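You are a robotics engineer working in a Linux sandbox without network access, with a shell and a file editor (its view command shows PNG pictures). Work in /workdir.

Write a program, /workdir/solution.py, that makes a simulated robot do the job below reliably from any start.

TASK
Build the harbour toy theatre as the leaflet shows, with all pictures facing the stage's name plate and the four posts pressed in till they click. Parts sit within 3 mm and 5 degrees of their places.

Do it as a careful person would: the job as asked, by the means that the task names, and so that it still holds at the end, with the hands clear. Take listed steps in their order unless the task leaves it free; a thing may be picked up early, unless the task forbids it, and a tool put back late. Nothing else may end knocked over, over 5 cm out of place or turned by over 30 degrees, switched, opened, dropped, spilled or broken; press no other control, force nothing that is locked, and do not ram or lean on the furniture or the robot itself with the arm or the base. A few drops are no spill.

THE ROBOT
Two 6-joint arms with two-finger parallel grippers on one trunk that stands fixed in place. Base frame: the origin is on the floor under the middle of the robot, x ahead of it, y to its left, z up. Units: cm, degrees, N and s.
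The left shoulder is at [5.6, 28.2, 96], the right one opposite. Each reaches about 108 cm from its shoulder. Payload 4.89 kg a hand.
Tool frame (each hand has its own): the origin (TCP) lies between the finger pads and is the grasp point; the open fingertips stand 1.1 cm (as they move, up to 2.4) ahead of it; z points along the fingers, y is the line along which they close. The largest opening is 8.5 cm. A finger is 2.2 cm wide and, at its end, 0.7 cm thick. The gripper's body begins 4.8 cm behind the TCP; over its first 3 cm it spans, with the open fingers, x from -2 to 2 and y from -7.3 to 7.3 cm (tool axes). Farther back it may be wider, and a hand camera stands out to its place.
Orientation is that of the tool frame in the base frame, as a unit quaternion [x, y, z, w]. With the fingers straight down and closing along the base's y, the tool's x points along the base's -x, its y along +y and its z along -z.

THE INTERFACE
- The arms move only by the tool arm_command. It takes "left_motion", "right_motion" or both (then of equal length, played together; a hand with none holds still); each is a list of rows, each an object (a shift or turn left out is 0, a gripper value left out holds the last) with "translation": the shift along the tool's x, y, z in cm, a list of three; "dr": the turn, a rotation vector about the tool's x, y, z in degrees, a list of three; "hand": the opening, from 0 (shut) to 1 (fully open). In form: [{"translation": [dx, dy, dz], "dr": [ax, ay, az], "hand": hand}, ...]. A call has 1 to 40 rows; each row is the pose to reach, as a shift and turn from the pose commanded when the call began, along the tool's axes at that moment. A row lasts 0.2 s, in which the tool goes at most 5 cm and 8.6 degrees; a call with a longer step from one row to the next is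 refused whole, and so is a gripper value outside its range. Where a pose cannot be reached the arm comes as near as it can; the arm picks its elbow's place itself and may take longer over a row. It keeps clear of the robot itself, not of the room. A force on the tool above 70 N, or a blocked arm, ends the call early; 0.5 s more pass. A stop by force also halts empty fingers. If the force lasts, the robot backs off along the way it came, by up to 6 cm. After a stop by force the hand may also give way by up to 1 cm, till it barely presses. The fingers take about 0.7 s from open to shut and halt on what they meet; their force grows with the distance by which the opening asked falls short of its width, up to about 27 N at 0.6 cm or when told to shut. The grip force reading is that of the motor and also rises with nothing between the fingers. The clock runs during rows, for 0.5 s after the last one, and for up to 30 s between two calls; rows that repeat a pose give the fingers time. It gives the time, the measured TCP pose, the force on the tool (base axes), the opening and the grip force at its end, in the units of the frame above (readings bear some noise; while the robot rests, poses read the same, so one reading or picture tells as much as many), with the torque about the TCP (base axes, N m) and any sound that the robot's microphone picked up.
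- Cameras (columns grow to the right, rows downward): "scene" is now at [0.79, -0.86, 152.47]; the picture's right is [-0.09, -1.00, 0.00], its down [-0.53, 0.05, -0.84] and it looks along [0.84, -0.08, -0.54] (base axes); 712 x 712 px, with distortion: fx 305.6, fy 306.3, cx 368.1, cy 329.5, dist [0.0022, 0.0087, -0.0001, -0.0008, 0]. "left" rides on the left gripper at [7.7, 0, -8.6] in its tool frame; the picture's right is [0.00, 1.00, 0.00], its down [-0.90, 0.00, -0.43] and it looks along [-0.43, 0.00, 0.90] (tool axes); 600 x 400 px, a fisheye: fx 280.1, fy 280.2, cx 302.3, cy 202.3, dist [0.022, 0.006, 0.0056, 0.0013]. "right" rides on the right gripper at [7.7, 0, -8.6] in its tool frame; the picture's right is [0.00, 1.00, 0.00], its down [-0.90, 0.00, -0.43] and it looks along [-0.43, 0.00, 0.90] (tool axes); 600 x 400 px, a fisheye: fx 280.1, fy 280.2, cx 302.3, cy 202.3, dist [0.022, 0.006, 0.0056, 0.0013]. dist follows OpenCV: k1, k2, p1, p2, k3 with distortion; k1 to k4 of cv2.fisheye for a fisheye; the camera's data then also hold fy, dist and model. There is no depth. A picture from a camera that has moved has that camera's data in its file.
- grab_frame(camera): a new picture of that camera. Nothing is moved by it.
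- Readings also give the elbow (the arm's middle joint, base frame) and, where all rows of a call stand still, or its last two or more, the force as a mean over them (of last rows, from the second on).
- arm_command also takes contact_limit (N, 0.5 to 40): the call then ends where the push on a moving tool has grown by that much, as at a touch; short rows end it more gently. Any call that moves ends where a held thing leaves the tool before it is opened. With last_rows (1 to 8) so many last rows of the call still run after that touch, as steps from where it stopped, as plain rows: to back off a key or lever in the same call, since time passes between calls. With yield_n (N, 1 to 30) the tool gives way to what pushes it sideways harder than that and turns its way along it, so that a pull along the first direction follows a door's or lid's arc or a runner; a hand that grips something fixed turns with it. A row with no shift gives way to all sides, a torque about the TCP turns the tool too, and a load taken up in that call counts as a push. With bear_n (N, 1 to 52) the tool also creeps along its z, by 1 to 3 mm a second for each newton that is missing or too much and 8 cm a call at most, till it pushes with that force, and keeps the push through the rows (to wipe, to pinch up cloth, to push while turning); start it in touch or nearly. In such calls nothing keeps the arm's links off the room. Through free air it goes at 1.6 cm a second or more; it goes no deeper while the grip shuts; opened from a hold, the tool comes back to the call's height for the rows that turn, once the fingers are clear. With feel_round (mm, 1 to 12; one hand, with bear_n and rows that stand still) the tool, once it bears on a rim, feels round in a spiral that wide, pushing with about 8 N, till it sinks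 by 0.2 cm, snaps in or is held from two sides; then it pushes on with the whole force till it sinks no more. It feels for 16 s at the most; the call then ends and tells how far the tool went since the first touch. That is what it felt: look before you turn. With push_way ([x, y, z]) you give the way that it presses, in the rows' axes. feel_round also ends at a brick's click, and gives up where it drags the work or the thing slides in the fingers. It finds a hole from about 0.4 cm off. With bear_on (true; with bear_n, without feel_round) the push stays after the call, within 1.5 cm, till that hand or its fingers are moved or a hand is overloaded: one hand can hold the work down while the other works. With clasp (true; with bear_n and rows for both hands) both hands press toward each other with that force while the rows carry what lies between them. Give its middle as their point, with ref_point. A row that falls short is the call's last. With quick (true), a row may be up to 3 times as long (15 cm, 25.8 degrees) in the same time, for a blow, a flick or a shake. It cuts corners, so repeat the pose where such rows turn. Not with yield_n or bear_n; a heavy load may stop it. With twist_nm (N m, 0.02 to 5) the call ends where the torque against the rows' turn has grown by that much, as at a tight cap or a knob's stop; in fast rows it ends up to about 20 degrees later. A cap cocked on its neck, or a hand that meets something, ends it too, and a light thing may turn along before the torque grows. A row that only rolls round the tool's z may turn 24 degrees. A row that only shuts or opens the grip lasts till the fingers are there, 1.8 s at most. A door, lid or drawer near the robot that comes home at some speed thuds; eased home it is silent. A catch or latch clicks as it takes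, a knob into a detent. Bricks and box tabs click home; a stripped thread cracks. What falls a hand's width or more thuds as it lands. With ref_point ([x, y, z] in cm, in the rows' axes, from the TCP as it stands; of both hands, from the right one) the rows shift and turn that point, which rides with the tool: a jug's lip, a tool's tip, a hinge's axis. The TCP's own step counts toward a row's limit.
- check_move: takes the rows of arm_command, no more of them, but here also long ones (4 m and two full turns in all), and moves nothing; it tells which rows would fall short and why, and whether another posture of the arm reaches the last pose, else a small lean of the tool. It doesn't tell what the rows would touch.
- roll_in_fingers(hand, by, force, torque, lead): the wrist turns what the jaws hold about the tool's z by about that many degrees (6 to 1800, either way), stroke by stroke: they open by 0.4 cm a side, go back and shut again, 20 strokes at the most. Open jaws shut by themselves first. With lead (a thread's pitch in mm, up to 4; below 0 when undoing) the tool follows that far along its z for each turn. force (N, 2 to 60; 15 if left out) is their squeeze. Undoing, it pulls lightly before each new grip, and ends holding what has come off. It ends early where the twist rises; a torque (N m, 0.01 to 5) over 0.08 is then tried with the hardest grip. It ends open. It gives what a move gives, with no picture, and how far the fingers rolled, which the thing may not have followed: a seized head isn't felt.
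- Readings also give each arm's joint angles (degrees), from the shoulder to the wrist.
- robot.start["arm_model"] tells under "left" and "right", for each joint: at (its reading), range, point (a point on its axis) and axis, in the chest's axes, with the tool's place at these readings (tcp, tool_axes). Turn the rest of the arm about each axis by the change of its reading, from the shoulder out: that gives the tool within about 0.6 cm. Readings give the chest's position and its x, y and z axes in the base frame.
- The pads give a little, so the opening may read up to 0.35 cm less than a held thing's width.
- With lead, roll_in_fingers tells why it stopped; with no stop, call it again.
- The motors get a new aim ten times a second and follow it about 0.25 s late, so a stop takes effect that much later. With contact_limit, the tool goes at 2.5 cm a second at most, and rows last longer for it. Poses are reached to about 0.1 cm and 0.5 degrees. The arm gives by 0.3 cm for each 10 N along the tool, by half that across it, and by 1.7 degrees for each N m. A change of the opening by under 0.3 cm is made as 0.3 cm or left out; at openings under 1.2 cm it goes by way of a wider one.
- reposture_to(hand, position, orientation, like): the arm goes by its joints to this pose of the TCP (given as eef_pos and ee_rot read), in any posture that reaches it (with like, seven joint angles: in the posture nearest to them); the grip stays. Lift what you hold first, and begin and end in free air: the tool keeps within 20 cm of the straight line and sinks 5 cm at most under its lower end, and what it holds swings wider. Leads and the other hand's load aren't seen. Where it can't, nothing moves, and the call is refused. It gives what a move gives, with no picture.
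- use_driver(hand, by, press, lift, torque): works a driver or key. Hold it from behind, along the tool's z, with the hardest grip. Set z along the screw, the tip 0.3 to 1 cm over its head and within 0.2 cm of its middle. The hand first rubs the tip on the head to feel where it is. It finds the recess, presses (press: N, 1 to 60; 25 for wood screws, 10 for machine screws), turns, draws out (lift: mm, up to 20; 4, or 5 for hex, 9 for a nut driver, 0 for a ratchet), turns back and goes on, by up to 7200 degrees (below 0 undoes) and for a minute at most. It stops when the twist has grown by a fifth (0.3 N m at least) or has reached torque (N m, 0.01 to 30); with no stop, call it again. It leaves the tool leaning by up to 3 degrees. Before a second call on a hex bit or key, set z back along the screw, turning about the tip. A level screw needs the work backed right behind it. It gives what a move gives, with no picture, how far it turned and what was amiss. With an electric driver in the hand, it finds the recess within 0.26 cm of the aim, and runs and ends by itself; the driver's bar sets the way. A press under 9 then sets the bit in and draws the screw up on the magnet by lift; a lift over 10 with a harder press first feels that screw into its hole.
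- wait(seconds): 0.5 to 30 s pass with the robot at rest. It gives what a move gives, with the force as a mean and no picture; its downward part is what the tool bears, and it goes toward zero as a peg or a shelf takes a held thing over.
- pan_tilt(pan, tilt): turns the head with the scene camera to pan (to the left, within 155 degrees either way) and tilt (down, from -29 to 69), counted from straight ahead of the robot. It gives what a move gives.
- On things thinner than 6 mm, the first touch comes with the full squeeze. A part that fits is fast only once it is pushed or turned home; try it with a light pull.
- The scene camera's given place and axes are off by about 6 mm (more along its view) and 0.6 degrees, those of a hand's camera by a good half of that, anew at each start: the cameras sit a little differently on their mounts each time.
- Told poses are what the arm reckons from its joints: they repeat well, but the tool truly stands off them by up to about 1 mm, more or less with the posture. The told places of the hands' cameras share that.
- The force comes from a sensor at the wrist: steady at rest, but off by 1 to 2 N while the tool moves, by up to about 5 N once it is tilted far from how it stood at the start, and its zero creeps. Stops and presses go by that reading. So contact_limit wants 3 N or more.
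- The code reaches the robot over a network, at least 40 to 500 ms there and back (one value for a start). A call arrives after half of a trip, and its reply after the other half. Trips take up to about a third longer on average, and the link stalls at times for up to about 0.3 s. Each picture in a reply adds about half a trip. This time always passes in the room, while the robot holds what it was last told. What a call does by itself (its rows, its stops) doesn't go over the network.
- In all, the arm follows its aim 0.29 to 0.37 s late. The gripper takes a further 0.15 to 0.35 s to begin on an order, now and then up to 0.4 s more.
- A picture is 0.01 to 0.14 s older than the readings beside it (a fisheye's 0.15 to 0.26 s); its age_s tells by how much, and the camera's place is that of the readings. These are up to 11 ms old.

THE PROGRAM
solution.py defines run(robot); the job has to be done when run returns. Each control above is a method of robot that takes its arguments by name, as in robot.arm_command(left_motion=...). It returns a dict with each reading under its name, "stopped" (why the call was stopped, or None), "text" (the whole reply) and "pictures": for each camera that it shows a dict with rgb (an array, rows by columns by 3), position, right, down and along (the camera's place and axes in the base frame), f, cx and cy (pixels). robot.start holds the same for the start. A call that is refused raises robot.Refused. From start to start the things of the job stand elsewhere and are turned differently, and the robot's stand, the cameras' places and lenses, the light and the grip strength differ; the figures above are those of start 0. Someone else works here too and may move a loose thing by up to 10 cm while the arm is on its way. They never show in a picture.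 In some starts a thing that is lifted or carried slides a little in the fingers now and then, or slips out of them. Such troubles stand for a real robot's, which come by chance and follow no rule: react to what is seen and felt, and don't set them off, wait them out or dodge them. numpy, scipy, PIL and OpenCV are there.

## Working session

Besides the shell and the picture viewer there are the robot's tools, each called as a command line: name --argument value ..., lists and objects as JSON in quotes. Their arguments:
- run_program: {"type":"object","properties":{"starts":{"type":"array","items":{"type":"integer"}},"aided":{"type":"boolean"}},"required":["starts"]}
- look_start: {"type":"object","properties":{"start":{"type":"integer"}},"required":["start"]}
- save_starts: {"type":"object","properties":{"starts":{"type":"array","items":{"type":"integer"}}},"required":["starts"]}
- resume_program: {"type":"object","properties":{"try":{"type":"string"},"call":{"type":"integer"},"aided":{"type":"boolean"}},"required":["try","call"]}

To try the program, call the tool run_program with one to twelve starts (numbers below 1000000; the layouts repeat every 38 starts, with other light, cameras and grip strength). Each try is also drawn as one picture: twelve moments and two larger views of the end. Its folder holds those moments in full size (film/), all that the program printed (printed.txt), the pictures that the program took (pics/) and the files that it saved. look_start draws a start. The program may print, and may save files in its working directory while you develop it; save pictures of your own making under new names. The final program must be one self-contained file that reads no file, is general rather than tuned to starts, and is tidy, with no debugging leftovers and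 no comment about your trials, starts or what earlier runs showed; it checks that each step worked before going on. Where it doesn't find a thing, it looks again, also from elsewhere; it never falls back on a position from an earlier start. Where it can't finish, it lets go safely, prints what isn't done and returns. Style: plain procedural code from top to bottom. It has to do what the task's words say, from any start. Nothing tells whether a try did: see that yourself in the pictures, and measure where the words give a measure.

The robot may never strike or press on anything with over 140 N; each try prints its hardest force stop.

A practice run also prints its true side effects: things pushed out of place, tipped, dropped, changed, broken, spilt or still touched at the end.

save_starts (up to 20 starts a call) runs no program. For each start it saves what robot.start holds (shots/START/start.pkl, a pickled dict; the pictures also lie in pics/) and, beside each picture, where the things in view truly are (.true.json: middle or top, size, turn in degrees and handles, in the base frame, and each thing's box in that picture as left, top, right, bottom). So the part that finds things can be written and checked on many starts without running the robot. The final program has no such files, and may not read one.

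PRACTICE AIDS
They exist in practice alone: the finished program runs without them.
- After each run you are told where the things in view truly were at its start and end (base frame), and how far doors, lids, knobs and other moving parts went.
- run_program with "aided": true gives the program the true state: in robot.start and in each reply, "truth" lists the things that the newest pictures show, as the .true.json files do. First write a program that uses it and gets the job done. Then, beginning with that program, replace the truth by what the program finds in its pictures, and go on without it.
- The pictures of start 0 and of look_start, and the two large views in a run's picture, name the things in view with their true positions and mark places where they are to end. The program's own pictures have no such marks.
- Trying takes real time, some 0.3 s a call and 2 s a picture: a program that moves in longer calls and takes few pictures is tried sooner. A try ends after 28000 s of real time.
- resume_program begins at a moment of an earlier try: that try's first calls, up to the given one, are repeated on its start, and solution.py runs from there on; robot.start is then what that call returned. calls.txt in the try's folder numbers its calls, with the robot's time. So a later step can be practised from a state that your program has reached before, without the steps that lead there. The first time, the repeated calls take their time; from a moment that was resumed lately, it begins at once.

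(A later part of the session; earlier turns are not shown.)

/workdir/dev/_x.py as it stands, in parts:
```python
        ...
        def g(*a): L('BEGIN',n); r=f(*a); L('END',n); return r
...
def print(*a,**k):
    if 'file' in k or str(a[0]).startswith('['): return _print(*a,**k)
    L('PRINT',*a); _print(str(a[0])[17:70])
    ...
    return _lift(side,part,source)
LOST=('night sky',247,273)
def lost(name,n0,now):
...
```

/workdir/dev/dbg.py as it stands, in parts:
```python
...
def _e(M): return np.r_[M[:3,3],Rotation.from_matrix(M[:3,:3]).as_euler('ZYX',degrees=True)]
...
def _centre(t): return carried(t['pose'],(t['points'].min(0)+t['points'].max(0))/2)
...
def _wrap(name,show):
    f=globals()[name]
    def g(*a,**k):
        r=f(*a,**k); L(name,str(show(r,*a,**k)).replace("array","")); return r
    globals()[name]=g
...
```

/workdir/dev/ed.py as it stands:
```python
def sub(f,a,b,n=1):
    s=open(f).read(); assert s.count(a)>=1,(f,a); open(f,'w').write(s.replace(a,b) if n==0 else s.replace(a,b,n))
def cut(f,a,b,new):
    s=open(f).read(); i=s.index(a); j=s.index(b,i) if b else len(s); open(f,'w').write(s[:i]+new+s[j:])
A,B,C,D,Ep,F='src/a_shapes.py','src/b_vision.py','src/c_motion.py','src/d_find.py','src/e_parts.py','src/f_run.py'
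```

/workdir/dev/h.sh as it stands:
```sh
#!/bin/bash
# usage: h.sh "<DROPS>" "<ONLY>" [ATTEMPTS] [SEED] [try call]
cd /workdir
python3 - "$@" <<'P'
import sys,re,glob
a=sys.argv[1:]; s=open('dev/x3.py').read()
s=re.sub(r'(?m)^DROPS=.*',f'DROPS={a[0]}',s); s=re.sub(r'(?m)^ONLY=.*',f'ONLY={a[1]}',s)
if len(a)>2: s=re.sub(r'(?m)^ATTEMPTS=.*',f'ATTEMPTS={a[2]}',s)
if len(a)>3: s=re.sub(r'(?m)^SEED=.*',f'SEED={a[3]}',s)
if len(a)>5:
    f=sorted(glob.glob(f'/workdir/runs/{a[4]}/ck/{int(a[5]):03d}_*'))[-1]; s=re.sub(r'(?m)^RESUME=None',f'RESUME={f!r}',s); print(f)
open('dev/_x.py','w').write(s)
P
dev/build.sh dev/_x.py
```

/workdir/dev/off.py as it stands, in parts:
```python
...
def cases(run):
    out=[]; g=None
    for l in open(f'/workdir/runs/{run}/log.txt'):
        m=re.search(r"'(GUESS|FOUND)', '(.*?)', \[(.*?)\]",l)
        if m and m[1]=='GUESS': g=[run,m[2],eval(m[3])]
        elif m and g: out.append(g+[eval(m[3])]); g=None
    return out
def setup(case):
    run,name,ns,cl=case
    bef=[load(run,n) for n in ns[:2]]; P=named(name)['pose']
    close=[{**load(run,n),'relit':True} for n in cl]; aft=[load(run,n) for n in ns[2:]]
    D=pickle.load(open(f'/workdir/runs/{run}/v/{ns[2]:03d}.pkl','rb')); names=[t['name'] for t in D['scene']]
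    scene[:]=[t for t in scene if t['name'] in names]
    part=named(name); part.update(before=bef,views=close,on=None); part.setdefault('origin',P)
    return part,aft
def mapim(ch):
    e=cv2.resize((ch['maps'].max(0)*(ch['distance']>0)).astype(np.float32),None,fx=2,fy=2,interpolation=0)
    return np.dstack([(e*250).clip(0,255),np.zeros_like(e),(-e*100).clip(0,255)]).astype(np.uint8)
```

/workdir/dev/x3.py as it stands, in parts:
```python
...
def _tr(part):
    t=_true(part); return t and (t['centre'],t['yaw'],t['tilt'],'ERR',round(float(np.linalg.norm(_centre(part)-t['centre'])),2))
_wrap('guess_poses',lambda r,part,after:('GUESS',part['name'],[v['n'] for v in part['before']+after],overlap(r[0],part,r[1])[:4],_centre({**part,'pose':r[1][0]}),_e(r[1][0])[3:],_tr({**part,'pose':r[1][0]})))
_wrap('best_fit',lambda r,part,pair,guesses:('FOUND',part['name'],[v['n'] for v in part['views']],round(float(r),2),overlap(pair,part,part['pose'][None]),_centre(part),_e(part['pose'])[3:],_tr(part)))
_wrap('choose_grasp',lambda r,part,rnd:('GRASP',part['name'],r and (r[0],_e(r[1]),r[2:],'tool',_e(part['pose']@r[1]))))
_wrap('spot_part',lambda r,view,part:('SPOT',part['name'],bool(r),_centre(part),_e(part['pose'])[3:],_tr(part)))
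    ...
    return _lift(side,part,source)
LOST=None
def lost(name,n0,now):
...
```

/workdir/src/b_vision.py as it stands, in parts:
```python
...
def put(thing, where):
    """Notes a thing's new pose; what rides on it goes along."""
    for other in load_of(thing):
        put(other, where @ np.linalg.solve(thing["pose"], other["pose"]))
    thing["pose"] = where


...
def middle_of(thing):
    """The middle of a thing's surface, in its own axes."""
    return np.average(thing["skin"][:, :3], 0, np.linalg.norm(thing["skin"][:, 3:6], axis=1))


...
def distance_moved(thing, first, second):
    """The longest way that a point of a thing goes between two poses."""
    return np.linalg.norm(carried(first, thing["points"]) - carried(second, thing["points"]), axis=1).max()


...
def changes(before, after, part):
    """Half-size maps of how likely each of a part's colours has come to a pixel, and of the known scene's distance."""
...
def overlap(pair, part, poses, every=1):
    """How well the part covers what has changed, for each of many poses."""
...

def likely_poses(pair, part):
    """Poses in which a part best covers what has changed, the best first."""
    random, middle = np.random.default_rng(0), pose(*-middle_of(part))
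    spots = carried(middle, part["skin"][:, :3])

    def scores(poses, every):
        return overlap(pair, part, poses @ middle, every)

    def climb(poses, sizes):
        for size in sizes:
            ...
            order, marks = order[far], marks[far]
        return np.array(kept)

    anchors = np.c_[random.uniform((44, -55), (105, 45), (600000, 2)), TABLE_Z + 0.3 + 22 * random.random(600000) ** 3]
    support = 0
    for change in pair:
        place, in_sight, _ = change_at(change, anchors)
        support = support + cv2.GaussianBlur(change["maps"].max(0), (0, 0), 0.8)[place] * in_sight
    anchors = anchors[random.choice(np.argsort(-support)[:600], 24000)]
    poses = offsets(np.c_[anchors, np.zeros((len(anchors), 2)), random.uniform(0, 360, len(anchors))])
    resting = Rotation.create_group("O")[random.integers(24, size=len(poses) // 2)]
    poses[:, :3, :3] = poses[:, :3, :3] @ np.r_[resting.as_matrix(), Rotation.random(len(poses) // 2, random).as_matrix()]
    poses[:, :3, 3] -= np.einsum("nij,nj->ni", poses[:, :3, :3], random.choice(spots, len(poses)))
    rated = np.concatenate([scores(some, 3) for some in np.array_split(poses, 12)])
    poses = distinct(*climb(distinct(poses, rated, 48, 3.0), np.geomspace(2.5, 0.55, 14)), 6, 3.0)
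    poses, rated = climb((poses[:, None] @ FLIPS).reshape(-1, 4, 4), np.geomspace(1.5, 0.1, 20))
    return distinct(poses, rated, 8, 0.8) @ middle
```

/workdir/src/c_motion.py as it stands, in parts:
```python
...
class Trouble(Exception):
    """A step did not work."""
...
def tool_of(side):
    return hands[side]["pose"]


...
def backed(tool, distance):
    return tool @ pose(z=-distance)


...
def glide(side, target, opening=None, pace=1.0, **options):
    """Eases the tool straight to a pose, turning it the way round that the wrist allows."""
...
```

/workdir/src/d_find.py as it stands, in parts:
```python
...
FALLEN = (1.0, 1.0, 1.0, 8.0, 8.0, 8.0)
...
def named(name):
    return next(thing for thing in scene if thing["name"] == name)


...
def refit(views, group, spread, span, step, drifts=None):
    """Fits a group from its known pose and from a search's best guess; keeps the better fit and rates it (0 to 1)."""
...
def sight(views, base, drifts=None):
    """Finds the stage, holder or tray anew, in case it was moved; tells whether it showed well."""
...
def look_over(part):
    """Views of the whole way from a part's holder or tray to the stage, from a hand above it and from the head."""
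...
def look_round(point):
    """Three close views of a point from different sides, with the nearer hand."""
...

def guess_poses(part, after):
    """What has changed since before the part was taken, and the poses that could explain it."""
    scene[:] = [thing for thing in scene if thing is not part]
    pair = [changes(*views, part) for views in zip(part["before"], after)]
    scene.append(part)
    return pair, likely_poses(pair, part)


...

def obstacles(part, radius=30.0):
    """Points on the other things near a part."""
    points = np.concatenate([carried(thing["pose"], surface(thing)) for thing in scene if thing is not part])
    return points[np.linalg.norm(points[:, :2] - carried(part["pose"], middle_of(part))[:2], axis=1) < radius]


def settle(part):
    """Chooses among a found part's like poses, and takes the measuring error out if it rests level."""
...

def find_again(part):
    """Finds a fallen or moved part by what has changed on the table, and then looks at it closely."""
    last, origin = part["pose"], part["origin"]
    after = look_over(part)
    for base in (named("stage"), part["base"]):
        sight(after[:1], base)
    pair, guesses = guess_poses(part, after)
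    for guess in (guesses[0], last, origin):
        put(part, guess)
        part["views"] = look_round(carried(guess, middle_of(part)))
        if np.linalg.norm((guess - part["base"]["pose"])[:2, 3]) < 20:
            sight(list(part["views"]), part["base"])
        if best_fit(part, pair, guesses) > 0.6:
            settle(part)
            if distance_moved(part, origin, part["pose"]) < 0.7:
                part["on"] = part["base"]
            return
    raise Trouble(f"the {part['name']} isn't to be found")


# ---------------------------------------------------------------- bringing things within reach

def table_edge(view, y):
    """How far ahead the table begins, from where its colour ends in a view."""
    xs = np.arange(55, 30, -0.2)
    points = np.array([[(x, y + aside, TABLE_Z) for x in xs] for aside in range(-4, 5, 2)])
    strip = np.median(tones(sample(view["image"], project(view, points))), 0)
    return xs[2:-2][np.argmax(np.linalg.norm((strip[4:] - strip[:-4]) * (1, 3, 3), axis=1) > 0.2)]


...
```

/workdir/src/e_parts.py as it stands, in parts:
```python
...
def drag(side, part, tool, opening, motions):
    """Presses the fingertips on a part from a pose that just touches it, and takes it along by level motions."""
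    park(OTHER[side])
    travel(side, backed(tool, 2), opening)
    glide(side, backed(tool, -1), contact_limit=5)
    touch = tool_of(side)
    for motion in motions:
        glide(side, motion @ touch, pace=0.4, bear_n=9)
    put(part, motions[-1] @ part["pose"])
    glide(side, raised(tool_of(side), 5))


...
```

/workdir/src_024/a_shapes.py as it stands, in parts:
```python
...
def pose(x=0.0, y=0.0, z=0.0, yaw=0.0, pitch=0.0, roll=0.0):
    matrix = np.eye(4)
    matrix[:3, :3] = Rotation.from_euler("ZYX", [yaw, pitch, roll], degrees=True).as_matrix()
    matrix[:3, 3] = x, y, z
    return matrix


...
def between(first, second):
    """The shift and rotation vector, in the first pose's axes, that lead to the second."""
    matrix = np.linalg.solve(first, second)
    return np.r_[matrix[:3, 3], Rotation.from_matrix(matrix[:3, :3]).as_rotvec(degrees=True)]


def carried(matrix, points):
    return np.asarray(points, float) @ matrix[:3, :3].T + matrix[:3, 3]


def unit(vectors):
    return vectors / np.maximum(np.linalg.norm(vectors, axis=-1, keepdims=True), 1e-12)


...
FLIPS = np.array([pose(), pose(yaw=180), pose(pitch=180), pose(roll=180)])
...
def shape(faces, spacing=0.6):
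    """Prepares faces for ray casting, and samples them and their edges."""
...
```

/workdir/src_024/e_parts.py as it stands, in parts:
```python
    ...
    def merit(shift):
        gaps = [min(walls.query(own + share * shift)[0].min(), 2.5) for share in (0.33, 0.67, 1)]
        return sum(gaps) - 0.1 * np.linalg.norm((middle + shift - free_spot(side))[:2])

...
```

resume_program --try "028_start85" --call 273 --aided true

```text
start 85: the program ran to its end; ended at 1525 s after 258 calls; force stops 0; side effects: none; picture: runs/031_start85/film.png
truly, at the start (base frame, cm): toy theatre stage middle [93.2, -2.1, 75.0], turned -89.0 degrees; low wave flat middle [80.6, 26.6, 76.8], turned -83.0 degrees; sailing boat flat middle [87.6, 27.5, 80.5], turned -83.0 degrees; high wave flat middle [77.1, 26.2, 78.0], turned -83.0 degrees; harbour houses flat middle [84.1, 27.1, 79.9], turned -83.0 degrees; lighthouse hill flat middle [91.0, 28.0, 81.7], turned -83.0 degrees; night sky flat middle [94.5, 28.4, 82.4], turned -83.0 degrees; blue side rail middle [81.3, -28.2, 74.8], turned -77.0 degrees; blue side rail middle [86.9, -35.5, 74.8], turned -89.0 degrees; plain back beam middle [91.9, -33.5, 74.8], turned -90.0 degrees; sunburst front beam middle [96.9, -33.5, 76.6], turned -90.0 degrees; red theatre post middle [76.5, -24.5, 83.7], turned -90.0 degrees; red theatre post middle [76.5, -30.5, 83.7], turned -90.0 degrees; red theatre post middle [76.5, -36.5, 83.7], turned -90.0 degrees; red theatre post middle [76.5, -42.5, 83.7], turned -90.0 degrees; scenery holder middle [85.8, 27.3, 74.9], turned -83.0 degrees
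truly, at the end (base frame, cm): toy theatre stage middle [64.7, -3.4, 75.0], turned -90.0 degrees; low wave flat middle [59.5, -3.4, 77.0], turned -90.0 degrees; sailing boat flat middle [61.6, -3.4, 80.7], turned -90.0 degrees; high wave flat middle [63.7, -3.4, 78.2], turned -90.0 degrees; harbour houses flat middle [65.8, -3.3, 80.1], turned -90.0 degrees; lighthouse hill flat middle [68.2, -3.4, 81.9], turned -90.0 degrees; night sky flat middle [60.3, 30.2, 10.7], turned 57.0 degrees; blue side rail middle [81.3, -28.2, 74.8], turned -77.0 degrees; blue side rail middle [86.9, -35.5, 74.8], turned -89.0 degrees; plain back beam middle [91.9, -33.5, 74.8], turned -90.0 degrees; sunburst front beam middle [96.9, -33.5, 76.6], turned -90.0 degrees; red theatre post middle [76.5, -24.5, 83.7], turned -90.0 degrees; red theatre post middle [76.5, -30.5, 83.7], turned -90.0 degrees; red theatre post middle [76.5, -36.5, 83.7], turned -90.0 degrees; red theatre post middle [76.5, -42.5, 83.7], turned -90.0 degrees; scenery holder middle [49.0, 31.2, 74.9], turned -96.0 degrees
night sky: lost.
night sky: it can't be gripped.
night sky: it can't be gripped.
[527] GAVE UP the night sky can't be set in its place
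[531] DONE
```

```bash
cd /workdir && cut -c1-250 runs/031_start85/log.txt | grep -v "^\[...\] \(align\|search\|refit\)" | grep -v "arm_command l {} .* w 8.51    t" | sed -n 9,60p
```

```text
[274] END let_go
[277] guess_poses ('GUESS', 'night sky', [247, 248, 276, 277], ([0.48, 0.47, 0.45, 0.45]), ([50.88, 22.73, 74.37]), ([-89.14,  -0.08,  92.16]), ([50.7, 23.0, 74.2], -90.0, 90, 'ERR', 0.37))
[283] best_fit ('FOUND', 'night sky', [279, 281, 283], 1.21, ([0.46]), ([50.57, 22.93, 74.35]), ([90.06,  0.33, 90.41]), ([50.7, 23.0, 74.2], -90.0, 90, 'ERR', 0.21))
[283] choose_grasp ('GRASP', 'night sky', None)
[283] BEGIN take_at_edge
[286] arm_command l {'contact_limit': 5} [50.64, 22.97, 75.51] F [-0.1, 0.1, 2.0] w 8.51 stopped in row 3 (left hand): the force on the tool changed by as much as w   t 729.5
[287] TRUTHMOVE night sky flat [52.7, 29.4, 74.2] -102.0 90 by 6.7
[287] arm_command l {'bear_n': 9} [52.61, 29.41, 75.48] F [-2.47, -3.7, 9.28] w 8.58    t 732.4
[288] TRUTHMOVE night sky flat [47.9, 29.7, 74.2] -111.0 90 by 4.8
[288] arm_command l {'bear_n': 9} [47.84, 29.65, 75.47] F [3.63, 0.03, 9.07] w 8.58    t 734.9
[289] END take_at_edge
[293] guess_poses ('GUESS', 'night sky', [247, 248, 292, 293], ([0.32, 0.32, 0.32, 0.32]), ([85.17, 26.95, 76.31]), ([61.9 , -5.78, 80.89]), ([47.7, 29.7, 74.2], -111.0, 90, 'ERR', 37.63))
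[299] best_fit ('FOUND', 'night sky', [295, 297, 299], 0.89, ([0.25]), ([85.68, 26.61, 76.16]), ([-172.22,   -0.34,   83.94]), ([47.7, 29.7, 74.2], -111.0, 90, 'ERR', 38.15))
[299] choose_grasp ('GRASP', 'night sky', None)
[299] BEGIN take_at_edge
[299] BEGIN nudge
[300] arm_command l {} [85.72, 27.0, 96.97] F [-0.35, -0.29, -0.13] w 0.0    t 775.9
[301] arm_command l {} [85.66, 26.98, 80.91] F [-0.35, 0.18, -0.35] w 0.0    t 778.6
[302] arm_command l {'contact_limit': 5} [85.66, 26.87, 78.33] F [-0.47, 0.38, 4.53] w 0.0 stopped in row 4 (left hand): the force on the tool changed by as much as w   t 780.9
[303] arm_command l {'bear_n': 9} [77.85, 26.9, 78.3] F [4.08, 0.03, 9.72] w 0.0    t 783.9
[304] arm_command l {} [77.74, 26.92, 82.76] F [-0.45, -0.09, -0.37] w 0.0    t 785.8
[304] END nudge
[304] END take_at_edge
[305] arm_command l {} [77.72, 26.9, 97.05] F [-0.58, -0.11, -0.46] w 0.0    t 788.3
[308] guess_poses ('GUESS', 'night sky', [247, 248, 307, 308], ([0.57, 0.56, 0.55, 0.55]), ([74.63, 24.23, 79.26]), ([-169.4 ,   32.23,   87.35]), ([47.7, 29.7, 74.2], -111.0, 90, 'ERR', 27.94))
[314] best_fit ('FOUND', 'night sky', [310, 312, 314], 0.96, ([0.5]), ([75.94, 24.86, 78.17]), ([  5.48, -22.03,  93.59]), ([47.7, 29.7, 74.2], -111.0, 90, 'ERR', 28.92))
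[314] choose_grasp ('GRASP', 'night sky', None)
[314] BEGIN take_at_edge
[314] BEGIN nudge
[315] arm_command l {} [76.03, 24.58, 97.02] F [-0.2, 0.02, -0.44] w 0.0    t 823.4
[316] arm_command l {} [76.03, 24.58, 83.57] F [-0.37, -0.19, -0.16] w 0.0    t 825.8
[317] arm_command l {'contact_limit': 5} [76.0, 24.59, 80.57] F [-0.38, -0.15, -0.17] w 0.0    t 828.3
[318] arm_command l {'bear_n': 9} [68.72, 21.96, 78.3] F [3.14, 3.06, 8.36] w 0.0    t 831.2
[319] arm_command l {} [68.51, 21.94, 82.87] F [-0.33, -0.24, -0.47] w 0.0    t 833.1
[319] END nudge
[319] END take_at_edge
[320] arm_command l {} [68.51, 21.9, 97.01] F [-0.4, 0.17, -0.23] w 0.0    t 835.6
[323] guess_poses ('GUESS', 'night sky', [247, 248, 322, 323], ([0.57, 0.57, 0.55, 0.54]), ([74.76, 25.26, 79.03]), ([-175.27,   26.79,   79.06]), ([47.7, 29.7, 74.2], -111.0, 90, 'ERR', 27.85))
[329] best_fit ('FOUND', 'night sky', [325, 327, 329], 0.98, ([0.44]), ([75.54, 25.53, 77.16]), ([-175.17,   17.99,   86.77]), ([47.7, 29.7, 74.2], -111.0, 90, 'ERR', 28.31))
[329] choose_grasp ('GRASP', 'night sky', None)
[329] BEGIN take_at_edge
[329] BEGIN nudge
[330] arm_command l {} [75.64, 25.88, 96.95] F [-0.2, -0.44, -0.35] w 0.0    t 870.5
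[331] arm_command l {} [75.53, 25.79, 82.49] F [-0.01, -0.46, -0.21] w 0.0    t 873.0
[332] arm_command l {'contact_limit': 5} [75.5, 25.84, 79.39] F [-0.31, -0.33, -0.38] w 0.0    t 875.5
[333] arm_command l {'bear_n': 9} [67.73, 25.85, 78.32] F [4.63, -0.32, 8.66] w 0.0    t 878.4
[334] arm_command l {} [67.58, 25.86, 82.79] F [-0.64, -0.46, -0.33] w 0.0    t 880.4
[334] END nudge
[334] END take_at_edge
[335] arm_command l {} [67.61, 25.76, 97.08] F [-0.34, -0.47, -0.36] w 0.0    t 882.8
[336] arm_command l {} [68.93, 14.43, 105.75] F [-0.22, -0.07, -0.47] w 8.48    t 885.6
[338] guess_poses ('GUESS', 'night sky', [247, 248, 337, 338], ([0.66, 0.65, 0.65, 0.65]), ([69.29, 25.19, 76.17]), ([-86.34,   3.29,  95.75]), ([47.7, 29.7, 74.2], -111.0, 90, 'ERR', 22.14))
```

```bash
cd /workdir && grep -h "FOUND" runs/02[5-8]*/log.txt | sed -E "s/.*'FOUND', ('[^']*'), \[[^]]*\], ([0-9.]*), \(\[([^]]*)\]\).*(ERR', [0-9.]*|None).*/\1 \2 \3 \4/" | column -c 200; cat dev/t17.py; cat dev/off.py
```

```text
exec(open('/workdir/dev/off.py').read())
for run in sys.argv[1:]:
  for c in cases(run):
    part,aft=setup(c); t=time.time(); pair,g=guess_poses(part,aft); r=best_fit(part,pair,g); settle(part); T=truth(run,c[3][-1],part)
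    print(run[-2:],c[2][2],c[1][:9].ljust(9),overlap(pair,part,g[:1]),'r',round(float(r),2),overlap(pair,part,part['pose'][None]),'err',T and (centre(part)-T['centre']),'yaw',T and round(float(wrapped(bearing(part['pose'][:,0])-T['yaw'],0,180)),1),'tilt',round(float(np.degrees(np.arccos(part['pose'][2,2].clip(-1,1))))),T and T['tilt'],round(time.time()-t))
# offline access to the real sources plus recorded looks
import sys,pickle,json,time,glob,os
for _f in ('a_shapes','b_vision','c_motion','d_find','e_parts'): exec(open(f'/workdir/src/{_f}.py').read())
_c=open('/workdir/dev/core.py').read()
exec(_c[_c.index('np.set_printoptions'):_c.index("FL={")]); exec(_c[_c.index('def ortho'):])
def E(M): return np.r_[M[:3,3],Rotation.from_matrix(M[:3,:3]).as_euler('ZYX',degrees=True)]
def load(run,n,setscene=True):
    D=pickle.load(open(f'/workdir/runs/{run}/v/{n:03d}.pkl','rb'))
    lenses.update(D['lenses']); readings.update(D['readings'])
    for s in SIDES:
        t=pose(*readings[s+'_eef_pos']); t[:3,:3]=Rotation.from_quat(readings[s+'_ee_rot']).as_matrix(); hands[s]['pose']=t
    if setscene:
        scene.clear(); lay_out_kit()
        for t in D['scene']:
            m=[x for x in scene if x['name']==t['name']]
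            if m: m[0].update({k:v for k,v in t.items() if k not in('on','from')})
        for t in D['scene']:
            m=[x for x in scene if x['name']==t['name']]
            if m: m[0]['on']=None if t['on'] is None else hands['left' if t.get('kind')=='flat' else 'right'] if t['on']=='hand' else hands[t['on'][:-4]] if t['on'].endswith('hand') else named(t['on'])
    g=[{**shape(gripper_faces(readings[s+'_width']),10),'pose':tool_of(s)} for s in SIDES]
    v=make_view(D['name'],D['picture'],g); v['n']=n
    return v
TN={'post':'post','rail':'rail','plain':'plain','sunb':'sunburst','low ':'low wave','high':'high wave','sail':'sailing','harb':'harbour','ligh':'lighthouse','nigh':'night','stag':'stage','hold':'holder','tray':'tray'}
def centre(t): return carried(t['pose'],(t['points'].min(0)+t['points'].max(0))/2)
def truth(run,n,t):
    D=pickle.load(open(f'/workdir/runs/{run}/v/{n:03d}.pkl','rb')); key=[v for k,v in TN.items() if t['name'].startswith(k)][0]
    c=[x for x in D['truth'] or [] if key in x['name']]
    return min(c,key=lambda x:np.linalg.norm(centre(t)-x['centre'])) if c else None
def pair(run,n):
    a=load(run,n-1); b=load(run,n); part=[t for t in scene if t['on'] is hands[a['name']]][0]; return a,b,part
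import re,warnings; warnings.simplefilter('ignore')
def cases(run):
    out=[]; g=None
    for l in open(f'/workdir/runs/{run}/log.txt'):
        m=re.search(r"'(GUESS|FOUND)', '(.*?)', \[(.*?)\]",l)
        if m and m[1]=='GUESS': g=[run,m[2],eval(m[3])]
        elif m and g: out.append(g+[eval(m[3])]); g=None
    return out
def setup(case):
    run,name,ns,cl=case
    bef=[load(run,n) for n in ns[:2]]; P=named(name)['pose']
    close=[{**load(run,n),'relit':True} for n in cl]; aft=[load(run,n) for n in ns[2:]]
    D=pickle.load(open(f'/workdir/runs/{run}/v/{ns[2]:03d}.pkl','rb')); names=[t['name'] for t in D['scene']]
    scene[:]=[t for t in scene if t['name'] in names]
    part=named(name); part.update(before=bef,views=close,on=None); part.setdefault('origin',P)
    return part,aft
def mapim(ch):
    e=cv2.resize((ch['maps'].max(0)*(ch['distance']>0)).astype(np.float32),None,fx=2,fy=2,interpolation=0)
    return np.dstack([(e*250).clip(0,255),np.zeros_like(e),(-e*100).clip(0,255)]).astype(np.uint8)bash: column: command not found
```

```bash
cd /workdir && grep "FOUND" runs/02[5-8]*/log.txt runs/031*/log.txt | sed -E "s/runs.([0-9]*)_[^:]*:\[(...)\].*'FOUND', ('[^']*'), \[[^]]*\], ([0-9.]*), \(\[([^]]*)\]\).*(ERR', [0-9.]*|None).*/\1 \2 \3 \4 \5 \6/" | head -40; for r in runs/*/; do n=$(grep -c "'FOUND'" $r/log.txt 2>/dev/null); [ "${n:-0}" -gt 0 ] && echo -n "$r $n; "; done
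```

```text
026 102 'low wave' 0.5 89.81, 14.28, 77.35 ERR', 7.07
026 108 'low wave' 0.6 87.26, 14.38, 76.93 ERR', 4.65
026 123 'low wave' 0.82 78.07, 16.69, 75.68 ERR', 2.66
026 138 'low wave' 0.82 78.35, 16.92, 75.25 ERR', 3.15
026 171 'sailing boat' 1.25 69.9 , 14.77, 74.34 ERR', 0.15
026 186 'sailing boat' 1.16 66.88, 19.88, 74.31 ERR', 0.16
026 201 'sailing boat' 1.13 60.8 , 21.14, 74.33 ERR', 0.17
026 320 'harbour houses' 0.62 75.29, 15.05, 77.78 ERR', 4.37
026 332 'harbour houses' 0.5 78.45, 14.63, 78.06 ERR', 6.64
026 338 'harbour houses' 0.64 75.53, 14.87, 77.37 ERR', 4.83
026 395 'lighthouse hill' 0.88 87.35, 17.27, 81.74 ERR', 0.07
026 455 'night sky' 0.72 82.5 , 16.36, 76.08 ERR', 4.21
026 470 'night sky' 0.78 75.22, 16.39, 77.76 ERR', 2.34
026 485 'night sky' 0.75 72.13, 18.49, 78.82 ERR', 2.72
026 500 'night sky' 0.76 67.92, 18.51, 79.77 ERR', 5.03
026 515 'night sky' 0.78 64.95, 19.51, 78.81 ERR', 6.92
026 530 'night sky' 0.84 61.7 , 20.34, 77.26 ERR', 9.36
026 545 'night sky' 0.79 61.82, 20.64, 76.35 ERR', 10.8
026 560 'night sky' 0.86 60.54, 21.06, 77.43 ERR', 11.59
026 578 'night sky' 0.83 61.4 , 20.54, 76.64 ERR', 12.49
026 593 'night sky' 0.83 61.19, 20.57, 77.6  ERR', 12.27
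026 608 'night sky' 0.83 61.25, 20.62, 77.55 ERR', 12.25
026 623 'night sky' 0.83 61.53, 20.62, 77.67 ERR', 12.36
026 638 'night sky' 0.88 60.6 , 21.19, 78.94 ERR', 11.46
026 653 'night sky' 0.84 61.3 , 20.36, 77.35 ERR', 12.53
026 668 'night sky' 0.83 60.34, 20.36, 76.56 ERR', 12.56
026 683 'night sky' 0.85 60.36, 20.36, 76.62 ERR', 12.55
026 102 'low wave' 1.01 69.14, 29.32, 76.15 ERR', 0.07
026 158 'sailing boat' 1.38 76.79, 34.62, 79.17 ERR', 0.15
026 183 'sailing boat' 1.44 61.11, 22.66, 74.23 ERR', 0.07
026 261 'high wave' 1.28 61.52, 28.71, 74.24 ERR', 0.09
026 333 'harbour houses' 1.13 72.24, 28.88, 79.39 ERR', 0.05
026 396 'lighthouse hill' 1.23 78.67, 31.61, 83.07 ERR', 0.08
026 451 'night sky' 0.55 89.03, 32.06, 79.13 ERR', 4.79
026 466 'night sky' 1.13 85.56, 30.54, 82.51 ERR', 0.13
027  97 'post 1' 0.95 0.05 ERR', 0.12
027 146 'post 2' 1.25 0.33 ERR', 0.1
027 211 'post 3' 0.92 0.04 ERR', 0.12
027 261 'post 4' 1.23 0.34 ERR', 0.09
027 329 'rail 1' 0.81 -0.07 ERR', 0.22
runs/021_start21/ 448; runs/021_start22/ 318; runs/022_start23/ 7; runs/023_start24/ 3; runs/026_start40/ 27; runs/026_start5/ 8; runs/027_start26/ 9; runs/027_start7/ 7; runs/028_start43/ 1; runs/028_start85/ 24; runs/028_start92/ 1; runs/029_start85/ 3; runs/030_start85/ 14; runs/031_start85/ 16; 
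```

```bash
cd /workdir && cat > /tmp/m.py <<'P'
exec(open('/workdir/dev/off.py').read())
c=cases('031_start85')[1]; print(c)
part,aft=setup(c); pair,g=guess_poses(part,aft)
ims=[]
for ch,b in zip(pair,part['before']):
    row=np.hstack([b['picture']['rgb'],ch['view']['picture']['rgb'],mapim(ch)])
    ims.append(cv2.resize(row,(1800,int(row.shape[0]*1800/row.shape[1]))))
cv2.imwrite('/tmp/a.png',np.vstack(ims)[...,::-1])
T=pose(47.7,29.7,74.2,-111,0,90)@pose(z=-7.8); print([overlap([p],part,(T@pose(z=7.8)@FLIPS@pose(z=-7.8))) for p in pair],[overlap([p],part,g[:2]) for p in pair])
P
python3 /tmp/m.py
```

```text
['031_start85', 'night sky', (247, 248, 292, 293), (295, 297, 299)]Traceback (most recent call last):
  File "/tmp/m.py", line 3, in <module>
    part,aft=setup(c); pair,g=guess_poses(part,aft)
             ~~~~~^^^
  File "<string>", line 41, in setup
  File "<string>", line 8, in load
FileNotFoundError: [Errno 2] No such file or directory: '/workdir/runs/031_start85/v/247.pkl'
```

View /tmp/a.png

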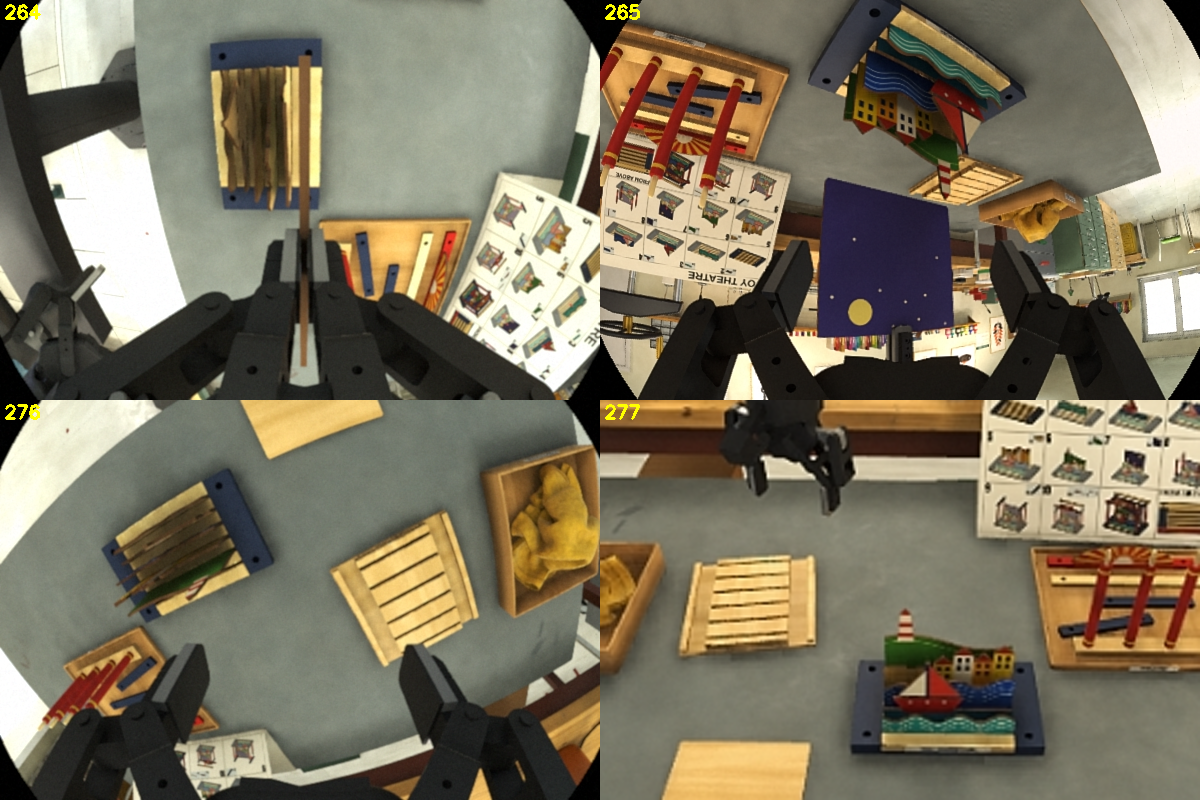

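```bash
cd /workdir && for r in 029 030 031; do cp runs/028_start85/v/24[78].pkl runs/${r}_start85/v/; done; python3 /tmp/m.py
```

```text
['031_start85', 'night sky', (247, 248, 292, 293), (295, 297, 299)]
[array([0., 0., 0., 0.]), array([0.35, 0.16, 0.34, 0.16])] [array([0.17, 0.17]), array([0.15, 0.14])]
```

View /tmp/a.png

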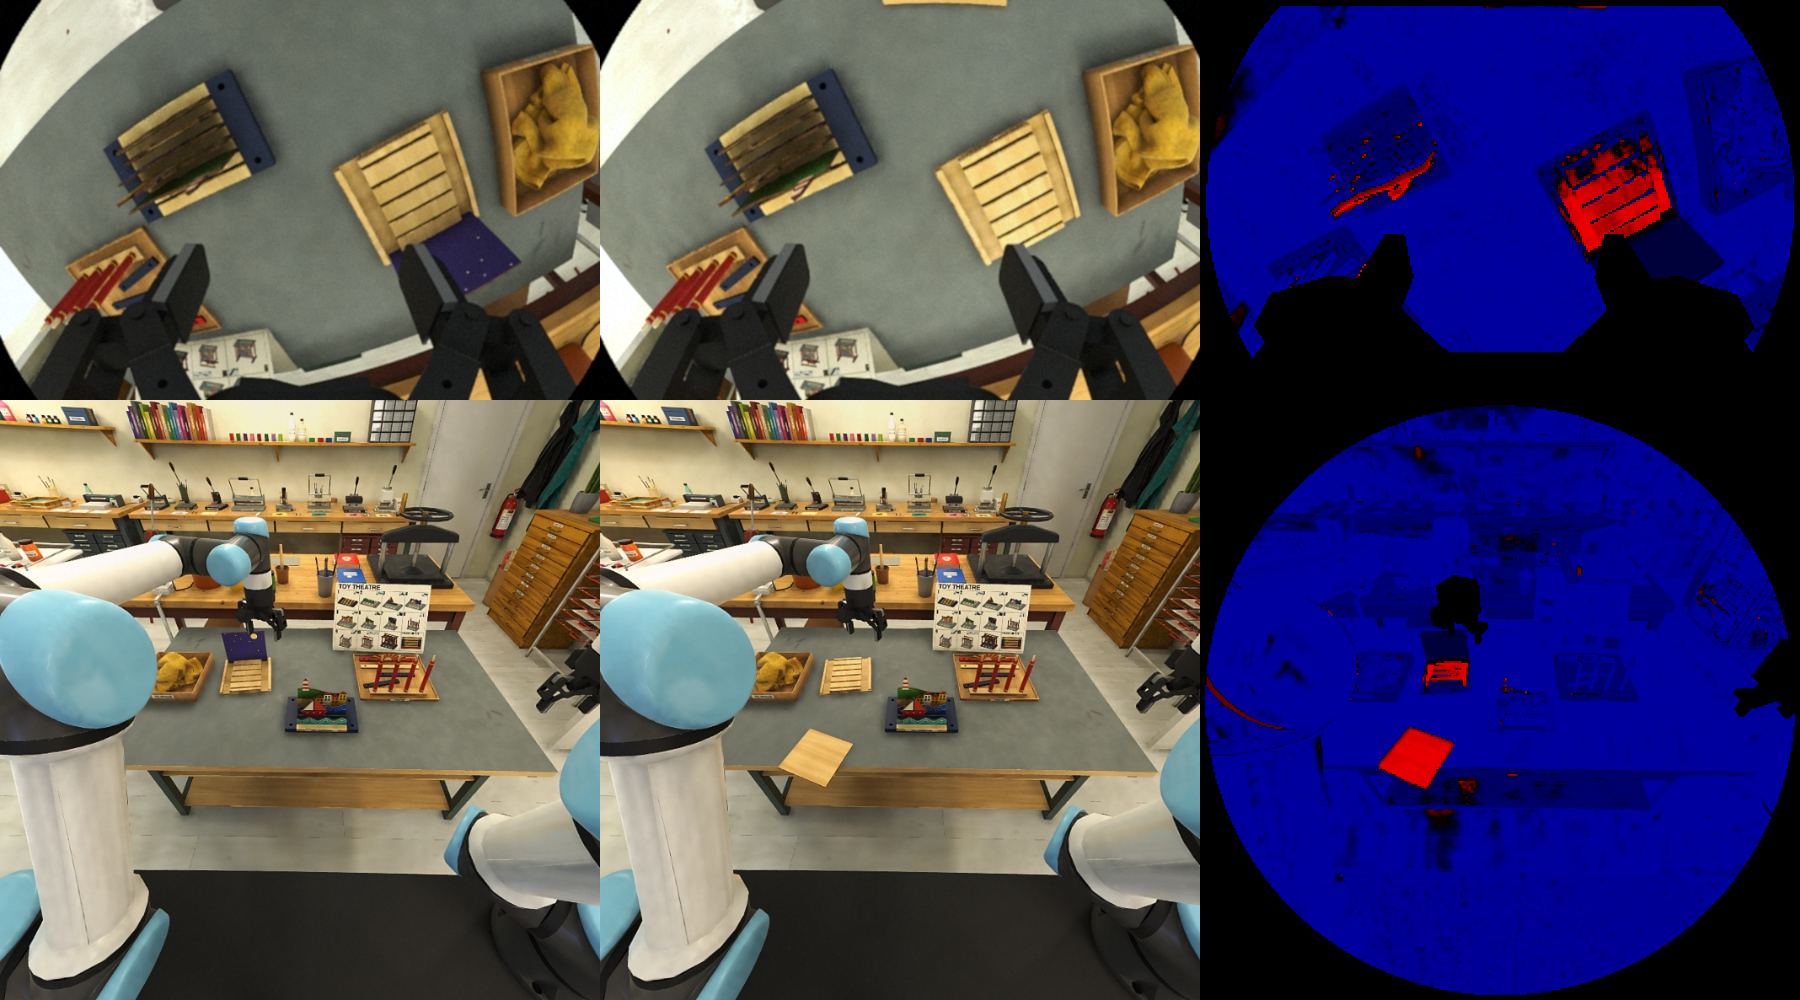

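```bash
cd /workdir && (python3 dev/t17.py 026_start5 027_start26 2>&1 | cut -c1-170) > /tmp/o1.txt & cd /workdir && (python3 dev/t17.py 027_start7 028_start43 028_start92 022_start23 023_start24 2>&1 | cut -c1-170) > /tmp/o2.txt; wait; cat /tmp/o1.txt /tmp/o2.txt
```

```text
t5 95 low wave  [0.31] r 1.01 [0.24] err [ 0.04  0.02 -0.  ] yaw 0.4 tilt 0 0 20
t5 151 sailing b [0.53] r 1.38 [0.47] err [-0.01  0.12  0.31] yaw -0.4 tilt 32 32 21
t5 176 sailing b [0.53] r 1.44 [0.53] err [0.01 0.06 0.  ] yaw 0.1 tilt 90 90 19
t5 254 high wave [0.57] r 1.28 [0.55] err [-0.08  0.01  0.  ] yaw -0.5 tilt 90 90 24
t5 326 harbour h [0.36] r 1.13 [0.33] err [ 0.04 -0.02 -0.05] yaw 0.2 tilt 0 0 23
t5 389 lighthous [0.42] r 1.23 [0.4] err [-0.02  0.   -0.03] yaw 0.2 tilt 0 0 21
t5 444 night sky [0.36] r 0.55 [0.32] err [ 3.13  1.56 -3.08] yaw 31.9 tilt 99 3 18
t5 459 night sky [0.36] r 1.13 [0.31] err [0.06 0.04 0.13] yaw 0.2 tilt 0 0 18
26 90 post 1    [0.07] r 0.93 [0.06] err [0.04 0.05 0.08] yaw -1.0 tilt 0 0 18
26 139 post 2    [0.34] r 1.25 [0.33] err [0.03 0.08 0.  ] yaw 89.9 tilt 90 90 19
26 204 post 3    [0.06] r 0.91 [0.03] err [0.02 0.02 0.01] yaw 33.0 tilt 0 0 16
26 254 post 4    [0.35] r 1.22 [0.33] err [0.   0.08 0.05] yaw 81.4 tilt 90 88 18
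26 322 rail 1    [0.13] r 0.81 [-0.08] err [-0.13  0.13  0.17] yaw 0.5 tilt 0 0 12
26 337 rail 1    [0.43] r 0.94 [0.02] err [-0.05  0.05  0.2 ] yaw 0.4 tilt 0 0 11
26 388 rail 2    [0.19] r 1.07 [0.14] err [ 0.03 -0.01  0.14] yaw 0.7 tilt 0 0 12
26 439 sunburst  [0.4] r 1.19 [0.34] err [-0.06  0.02  0.29] yaw 0.2 tilt 91 92 16
26 507 plain bea [0.53] r 1.37 [0.49] err [0.1  0.05 0.21] yaw 0.0 tilt 0 180 13
t7 89 post 1    [0.08] r 0.91 [0.06] err [ 0.13 -0.03  0.12] yaw 29.0 tilt 0 0 19
t7 139 post 2    [0.] r 0.1 [0.] err [46.32 24.93 -9.3 ] yaw 33.2 tilt 90 0 11
t7 161 post 2    [0.01] r 0.5 [0.] err [35.9  19.91 -9.3 ] yaw -66.4 tilt 90 0 12
43 239 lighthous [0.23] r 0.92 [0.17] err None yaw None tilt 3 None 21
92 521 sunburst  [0.12] r 0.74 [0.09] err None yaw None tilt 0 None 19
23 89 low wave  [0.04] r 0.04 [0.02] err [-0.62 -0.68 -0.29] yaw -1.3 tilt 174 0 7
23 130 harbour h [0.58] r 1.4 [0.54] err [ 0.04 -0.07  0.1 ] yaw 0.3 tilt 24 24 23
23 154 post 3    [0.3] r 1.18 [0.28] err [ 0.09 -0.07  0.21] yaw -88.5 tilt 95 96 19
23 178 rail 1    [0.45] r 1.04 [0.4] err [ 0.1  -0.04 -0.01] yaw -0.1 tilt 89 88 16
23 201 plain bea [0.26] r 1.1 [0.23] err [ 0.25 -0.03 -0.15] yaw 0.4 tilt 0 0 17
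24 89 low wave  [0.28] r 0.98 [0.21] err [ 0.09  0.05 -0.  ] yaw -0.3 tilt 0 0 20
24 333 post 1    [0.06] r 0.9 [0.04] err [0.14 0.01 0.16] yaw 3.0 tilt 0 0 20
24 426 post 3    [0.21] r 0.93 [0.11] err [0.09 0.04 0.36] yaw 90.0 tilt 90 91 18
```

```bash
cd /workdir && python3 - <<'P'
exec(open('dev/ed.py').read())
sub(B,'''def likely_poses(pair, part):
    """Poses in which a part best covers what has changed, the best first."""''','''def likely_poses(pair, part, ruled_out=()):
    """Poses in which a part best covers what has changed, the best first, away from the places that are ruled out."""''')
sub(B,'''    anchors = anchors[random.choice(np.argsort(-support)[:600], 24000)]''','''    for place in ruled_out:
        support = support - 2 * (np.linalg.norm((anchors - place)[:, :2], axis=1) < 16)
    anchors = anchors[random.choice(np.argsort(-support)[:600], 24000)]''')
cut(D,"def guess_poses(","def obstacles(",'''def changes_since(part):
    """What has changed on the table, in both lookout views, since before the part was taken."""
    after = look_over(part)
    for base in (named("stage"), part["base"]):
        sight(after[:1], base)
    others = [thing for thing in scene if thing is not part]
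    return [changes(before, {**view, "only": others}, part) for before, view in zip(part["before"], after)]


def best_fit(part, pair, guesses):
    """Fits the part to its close views from each guess, then turned over; tells the best fit's merit, rating and pose."""
    def fit_from(guess):
        put(part, guess)
        rating = refit(part["views"], [part], FALLEN, (3, 3, 2, 0, 0, 0), 0.7)
        return rating + overlap(pair, part, part["pose"][None])[0], rating, part["pose"]

    fits, middle = [fit_from(guess) for guess in guesses], pose(*middle_of(part))
    fits += [fit_from(turned) for turned in max(fits, key=first)[2] @ middle @ FLIPS @ np.linalg.inv(middle)]
    return max(fits, key=first)


''')
cut(D,"def find_again(","# ---------------------------------------------------------------- bringing",'''def find_again(part):
    """Finds a fallen or moved part by what has changed on the table and a close look; in doubt it looks elsewhere too."""
    known, pair, places, fits = [part["pose"], part["origin"]], changes_since(part), [], []
    for attempt in range(4):
        guesses = np.r_[known, likely_poses(pair, part, places)] if attempt < 2 else np.array(known[attempt - 2:][:1])
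        guesses = guesses[np.argsort(-overlap(pair, part, guesses))]
        middles = [carried(guess, middle_of(part)) for guess in guesses]
        new = [n for n, middle in enumerate(middles) if all(np.linalg.norm(middle - place) > 8 for place in places)]
        if not new:
            continue
        places.append(middles[new[0]])
        put(part, guesses[new[0]])
        part["views"] = look_round(places[-1])
        if np.linalg.norm((places[-1] - part["base"]["pose"][:3, 3])[:2]) < 20:
            sight(list(part["views"]), part["base"])
        fits.append((*best_fit(part, pair, guesses), part["views"]))
        if fits[-1][1] > 0.7:
            break
    _, rating, best, part["views"] = max(fits, key=first)
    if rating < 0.58:
        put(part, known[0])
        raise Trouble(f"the {part['name']} isn't to be found")
    put(part, best)
    settle(part)
    if distance_moved(part, part["origin"], part["pose"]) < 0.7:
        part["on"] = part["base"]


''')
sub(A,'''def unit(vectors):''','''def first(items):
    return items[0]


def unit(vectors):''')
sub(Ep,'''    glide(side, backed(tool, -1), contact_limit=5)
    touch = tool_of(side)
''','''    glide(side, backed(tool, -1.2), contact_limit=5)
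    touch = tool_of(side)
    if abs(between(tool, touch)[2]) > 0.5:
        raise Trouble(f"the fingers don't feel the {part['name']} where it was seen")
''')
P
grep -n "key=lambda fit: fit\[0\]\|key=lambda way: way\[0\]\|\bfirst\b" src/*.py | cut -c1-170
```

```text
src/a_shapes.py:47:def between(first, second):
src/a_shapes.py:48:    """The shift and rotation vector, in the first pose's axes, that lead to the second."""
src/a_shapes.py:49:    matrix = np.linalg.solve(first, second)
src/a_shapes.py:57:def first(items):
src/a_shapes.py:123:        first = unit(corners[1] - corners[0])
src/a_shapes.py:124:        basis = np.array([first, np.cross(normal, first), normal])
src/b_vision.py:38:def distance_moved(thing, first, second):
src/b_vision.py:40:    return np.linalg.norm(carried(first, thing["points"]) - carried(second, thing["points"]), axis=1).max()
src/b_vision.py:135:    """Samples of a group's edges that should show: points and spans in its first thing's axes, colour steps, weights."""
src/b_vision.py:195:    The spreads say how far each group's pose, each view's pose and the first camera's calibration may be off.
src/b_vision.py:234:    """Points on both sides of a group's edges, gap cm from them, in its first thing's axes, with their tones."""
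src/b_vision.py:338:    """Poses in which a part best covers what has changed, the best first, away from the places that are ruled out."""
src/d_find.py:51:    rating, best, copies = max(fits, key=lambda fit: fit[0])
src/d_find.py:64:    """Enters the kit's things in the scene, at first guesses of their places."""
src/d_find.py:99:    put(thing, max(fits, key=lambda fit: fit[0])[1])
src/d_find.py:182:    fits += [fit_from(turned) for turned in max(fits, key=first)[2] @ middle @ FLIPS @ np.linalg.inv(middle)]
src/d_find.py:183:    return max(fits, key=first)
src/d_find.py:229:    _, rating, best, part["views"] = max(fits, key=first)
src/e_parts.py:47:    """The grips with which this hand can place the part, the easiest first."""
src/e_parts.py:49:    return [grip for turn, grip in sorted(ways, key=lambda way: way[0]) if turn < 158]
src/e_parts.py:68:    return min(ways, key=lambda way: way[0])[1:] if ways else None
src/f_run.py:32:    """Presses the posts in, the far ones first."""
```

```bash
cd /workdir && python3 - <<'P'
exec(open('dev/ed.py').read())
sub(A,'''def first(items):
    return items[0]


''','''def best_of(candidates):
    """The candidate with the highest merit; each is a tuple that begins with its merit."""
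    return max(candidates, key=lambda candidate: candidate[0])


''')
sub(D,"max(fits, key=lambda fit: fit[0])","best_of(fits)",0)
sub(D,"max(fits, key=first)","best_of(fits)",0)
X='dev/x3.py'
cut(X,"_wrap('guess_poses'","_wrap('choose_grasp'",'''_wrap('likely_poses',lambda r,pair,part,*a:('GUESS',part['name'],[v['n'] for v in part['before']+[c['view'] for c in pair]],overlap(pair,part,r)[:4],_centre({**part,'pose':r[0]}),_e(r[0])[3:],_tr({**part,'pose':r[0]})))
_wrap('best_fit',lambda r,part,pair,guesses:('FOUND',part['name'],[v['n'] for v in part['views']],round(float(r[0]),2),round(float(r[1]),2),_centre({**part,'pose':r[2]}),_e(r[2])[3:],_tr({**part,'pose':r[2]})))
''')
open('dev/off.py','a').write('''
def guess_poses(part,aft):
    others=[t for t in scene if t is not part]
    pair=[changes(b,{**v,'only':others},part) for b,v in zip(part['before'],aft)]
    return pair,likely_poses(pair,part)
''')
sub('dev/t17.py',"r=best_fit(part,pair,g); settle(part)","_,r,W=best_fit(part,pair,np.r_[[part['origin']],g]); put(part,W); settle(part)")
P
sed -i "s/^LOST=None/LOST=('night sky',247,273)/" dev/x3.py && dev/h.sh "{}" "[6]" 3 0 028_start85 243 && sed -i "s/^LOST=('night sky',247,273)/LOST=None/" dev/x3.py
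```

```text
/workdir/runs/028_start85/ck/243_6_install.pkl
1979 solution.py
```

resume_program --try "028_start85" --call 273 --aided true

```text
start 85: the program ran to its end; ended at 915 s after 66 calls; force stops 0; side effects: theatre sky on the floor; picture: runs/032_start85/film.png
truly, at the start (base frame, cm): toy theatre stage middle [93.2, -2.1, 75.0], turned -89.0 degrees; low wave flat middle [80.6, 26.6, 76.8], turned -83.0 degrees; sailing boat flat middle [87.6, 27.5, 80.5], turned -83.0 degrees; high wave flat middle [77.1, 26.2, 78.0], turned -83.0 degrees; harbour houses flat middle [84.1, 27.1, 79.9], turned -83.0 degrees; lighthouse hill flat middle [91.0, 28.0, 81.7], turned -83.0 degrees; night sky flat middle [94.5, 28.4, 82.4], turned -83.0 degrees; blue side rail middle [81.3, -28.2, 74.8], turned -77.0 degrees; blue side rail middle [86.9, -35.5, 74.8], turned -89.0 degrees; plain back beam middle [91.9, -33.5, 74.8], turned -90.0 degrees; sunburst front beam middle [96.9, -33.5, 76.6], turned -90.0 degrees; red theatre post middle [76.5, -24.5, 83.7], turned -90.0 degrees; red theatre post middle [76.5, -30.5, 83.7], turned -90.0 degrees; red theatre post middle [76.5, -36.5, 83.7], turned -90.0 degrees; red theatre post middle [76.5, -42.5, 83.7], turned -90.0 degrees; scenery holder middle [85.8, 27.3, 74.9], turned -83.0 degrees
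truly, at the end (base frame, cm): toy theatre stage middle [64.7, -3.4, 75.0], turned -90.0 degrees; low wave flat middle [59.5, -3.4, 77.0], turned -90.0 degrees; sailing boat flat middle [61.6, -3.4, 80.7], turned -90.0 degrees; high wave flat middle [63.7, -3.4, 78.2], turned -90.0 degrees; harbour houses flat middle [65.8, -3.3, 80.1], turned -90.0 degrees; lighthouse hill flat middle [68.2, -3.4, 81.9], turned -90.0 degrees; night sky flat middle [44.0, 27.1, 0.2], turned -107.0 degrees; blue side rail middle [81.3, -28.2, 74.8], turned -77.0 degrees; blue side rail middle [86.9, -35.5, 74.8], turned -89.0 degrees; plain back beam middle [91.9, -33.5, 74.8], turned -90.0 degrees; sunburst front beam middle [96.9, -33.5, 76.6], turned -90.0 degrees; red theatre post middle [76.5, -24.5, 83.7], turned -90.0 degrees; red theatre post middle [76.5, -30.5, 83.7], turned -90.0 degrees; red theatre post middle [76.5, -36.5, 83.7], turned -90.0 degrees; red theatre post middle [76.5, -42.5, 83.7], turned -90.0 degrees; scenery holder middle [45.3, 30.4, 74.9], turned -110.0 degrees
night sky: lost.
night sky: the left arm fell short of [37. 19. 97.]: 
night sky: the night sky isn't to be found.
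[338] GAVE UP the night sky can't be set in its place
[339] DONE
```

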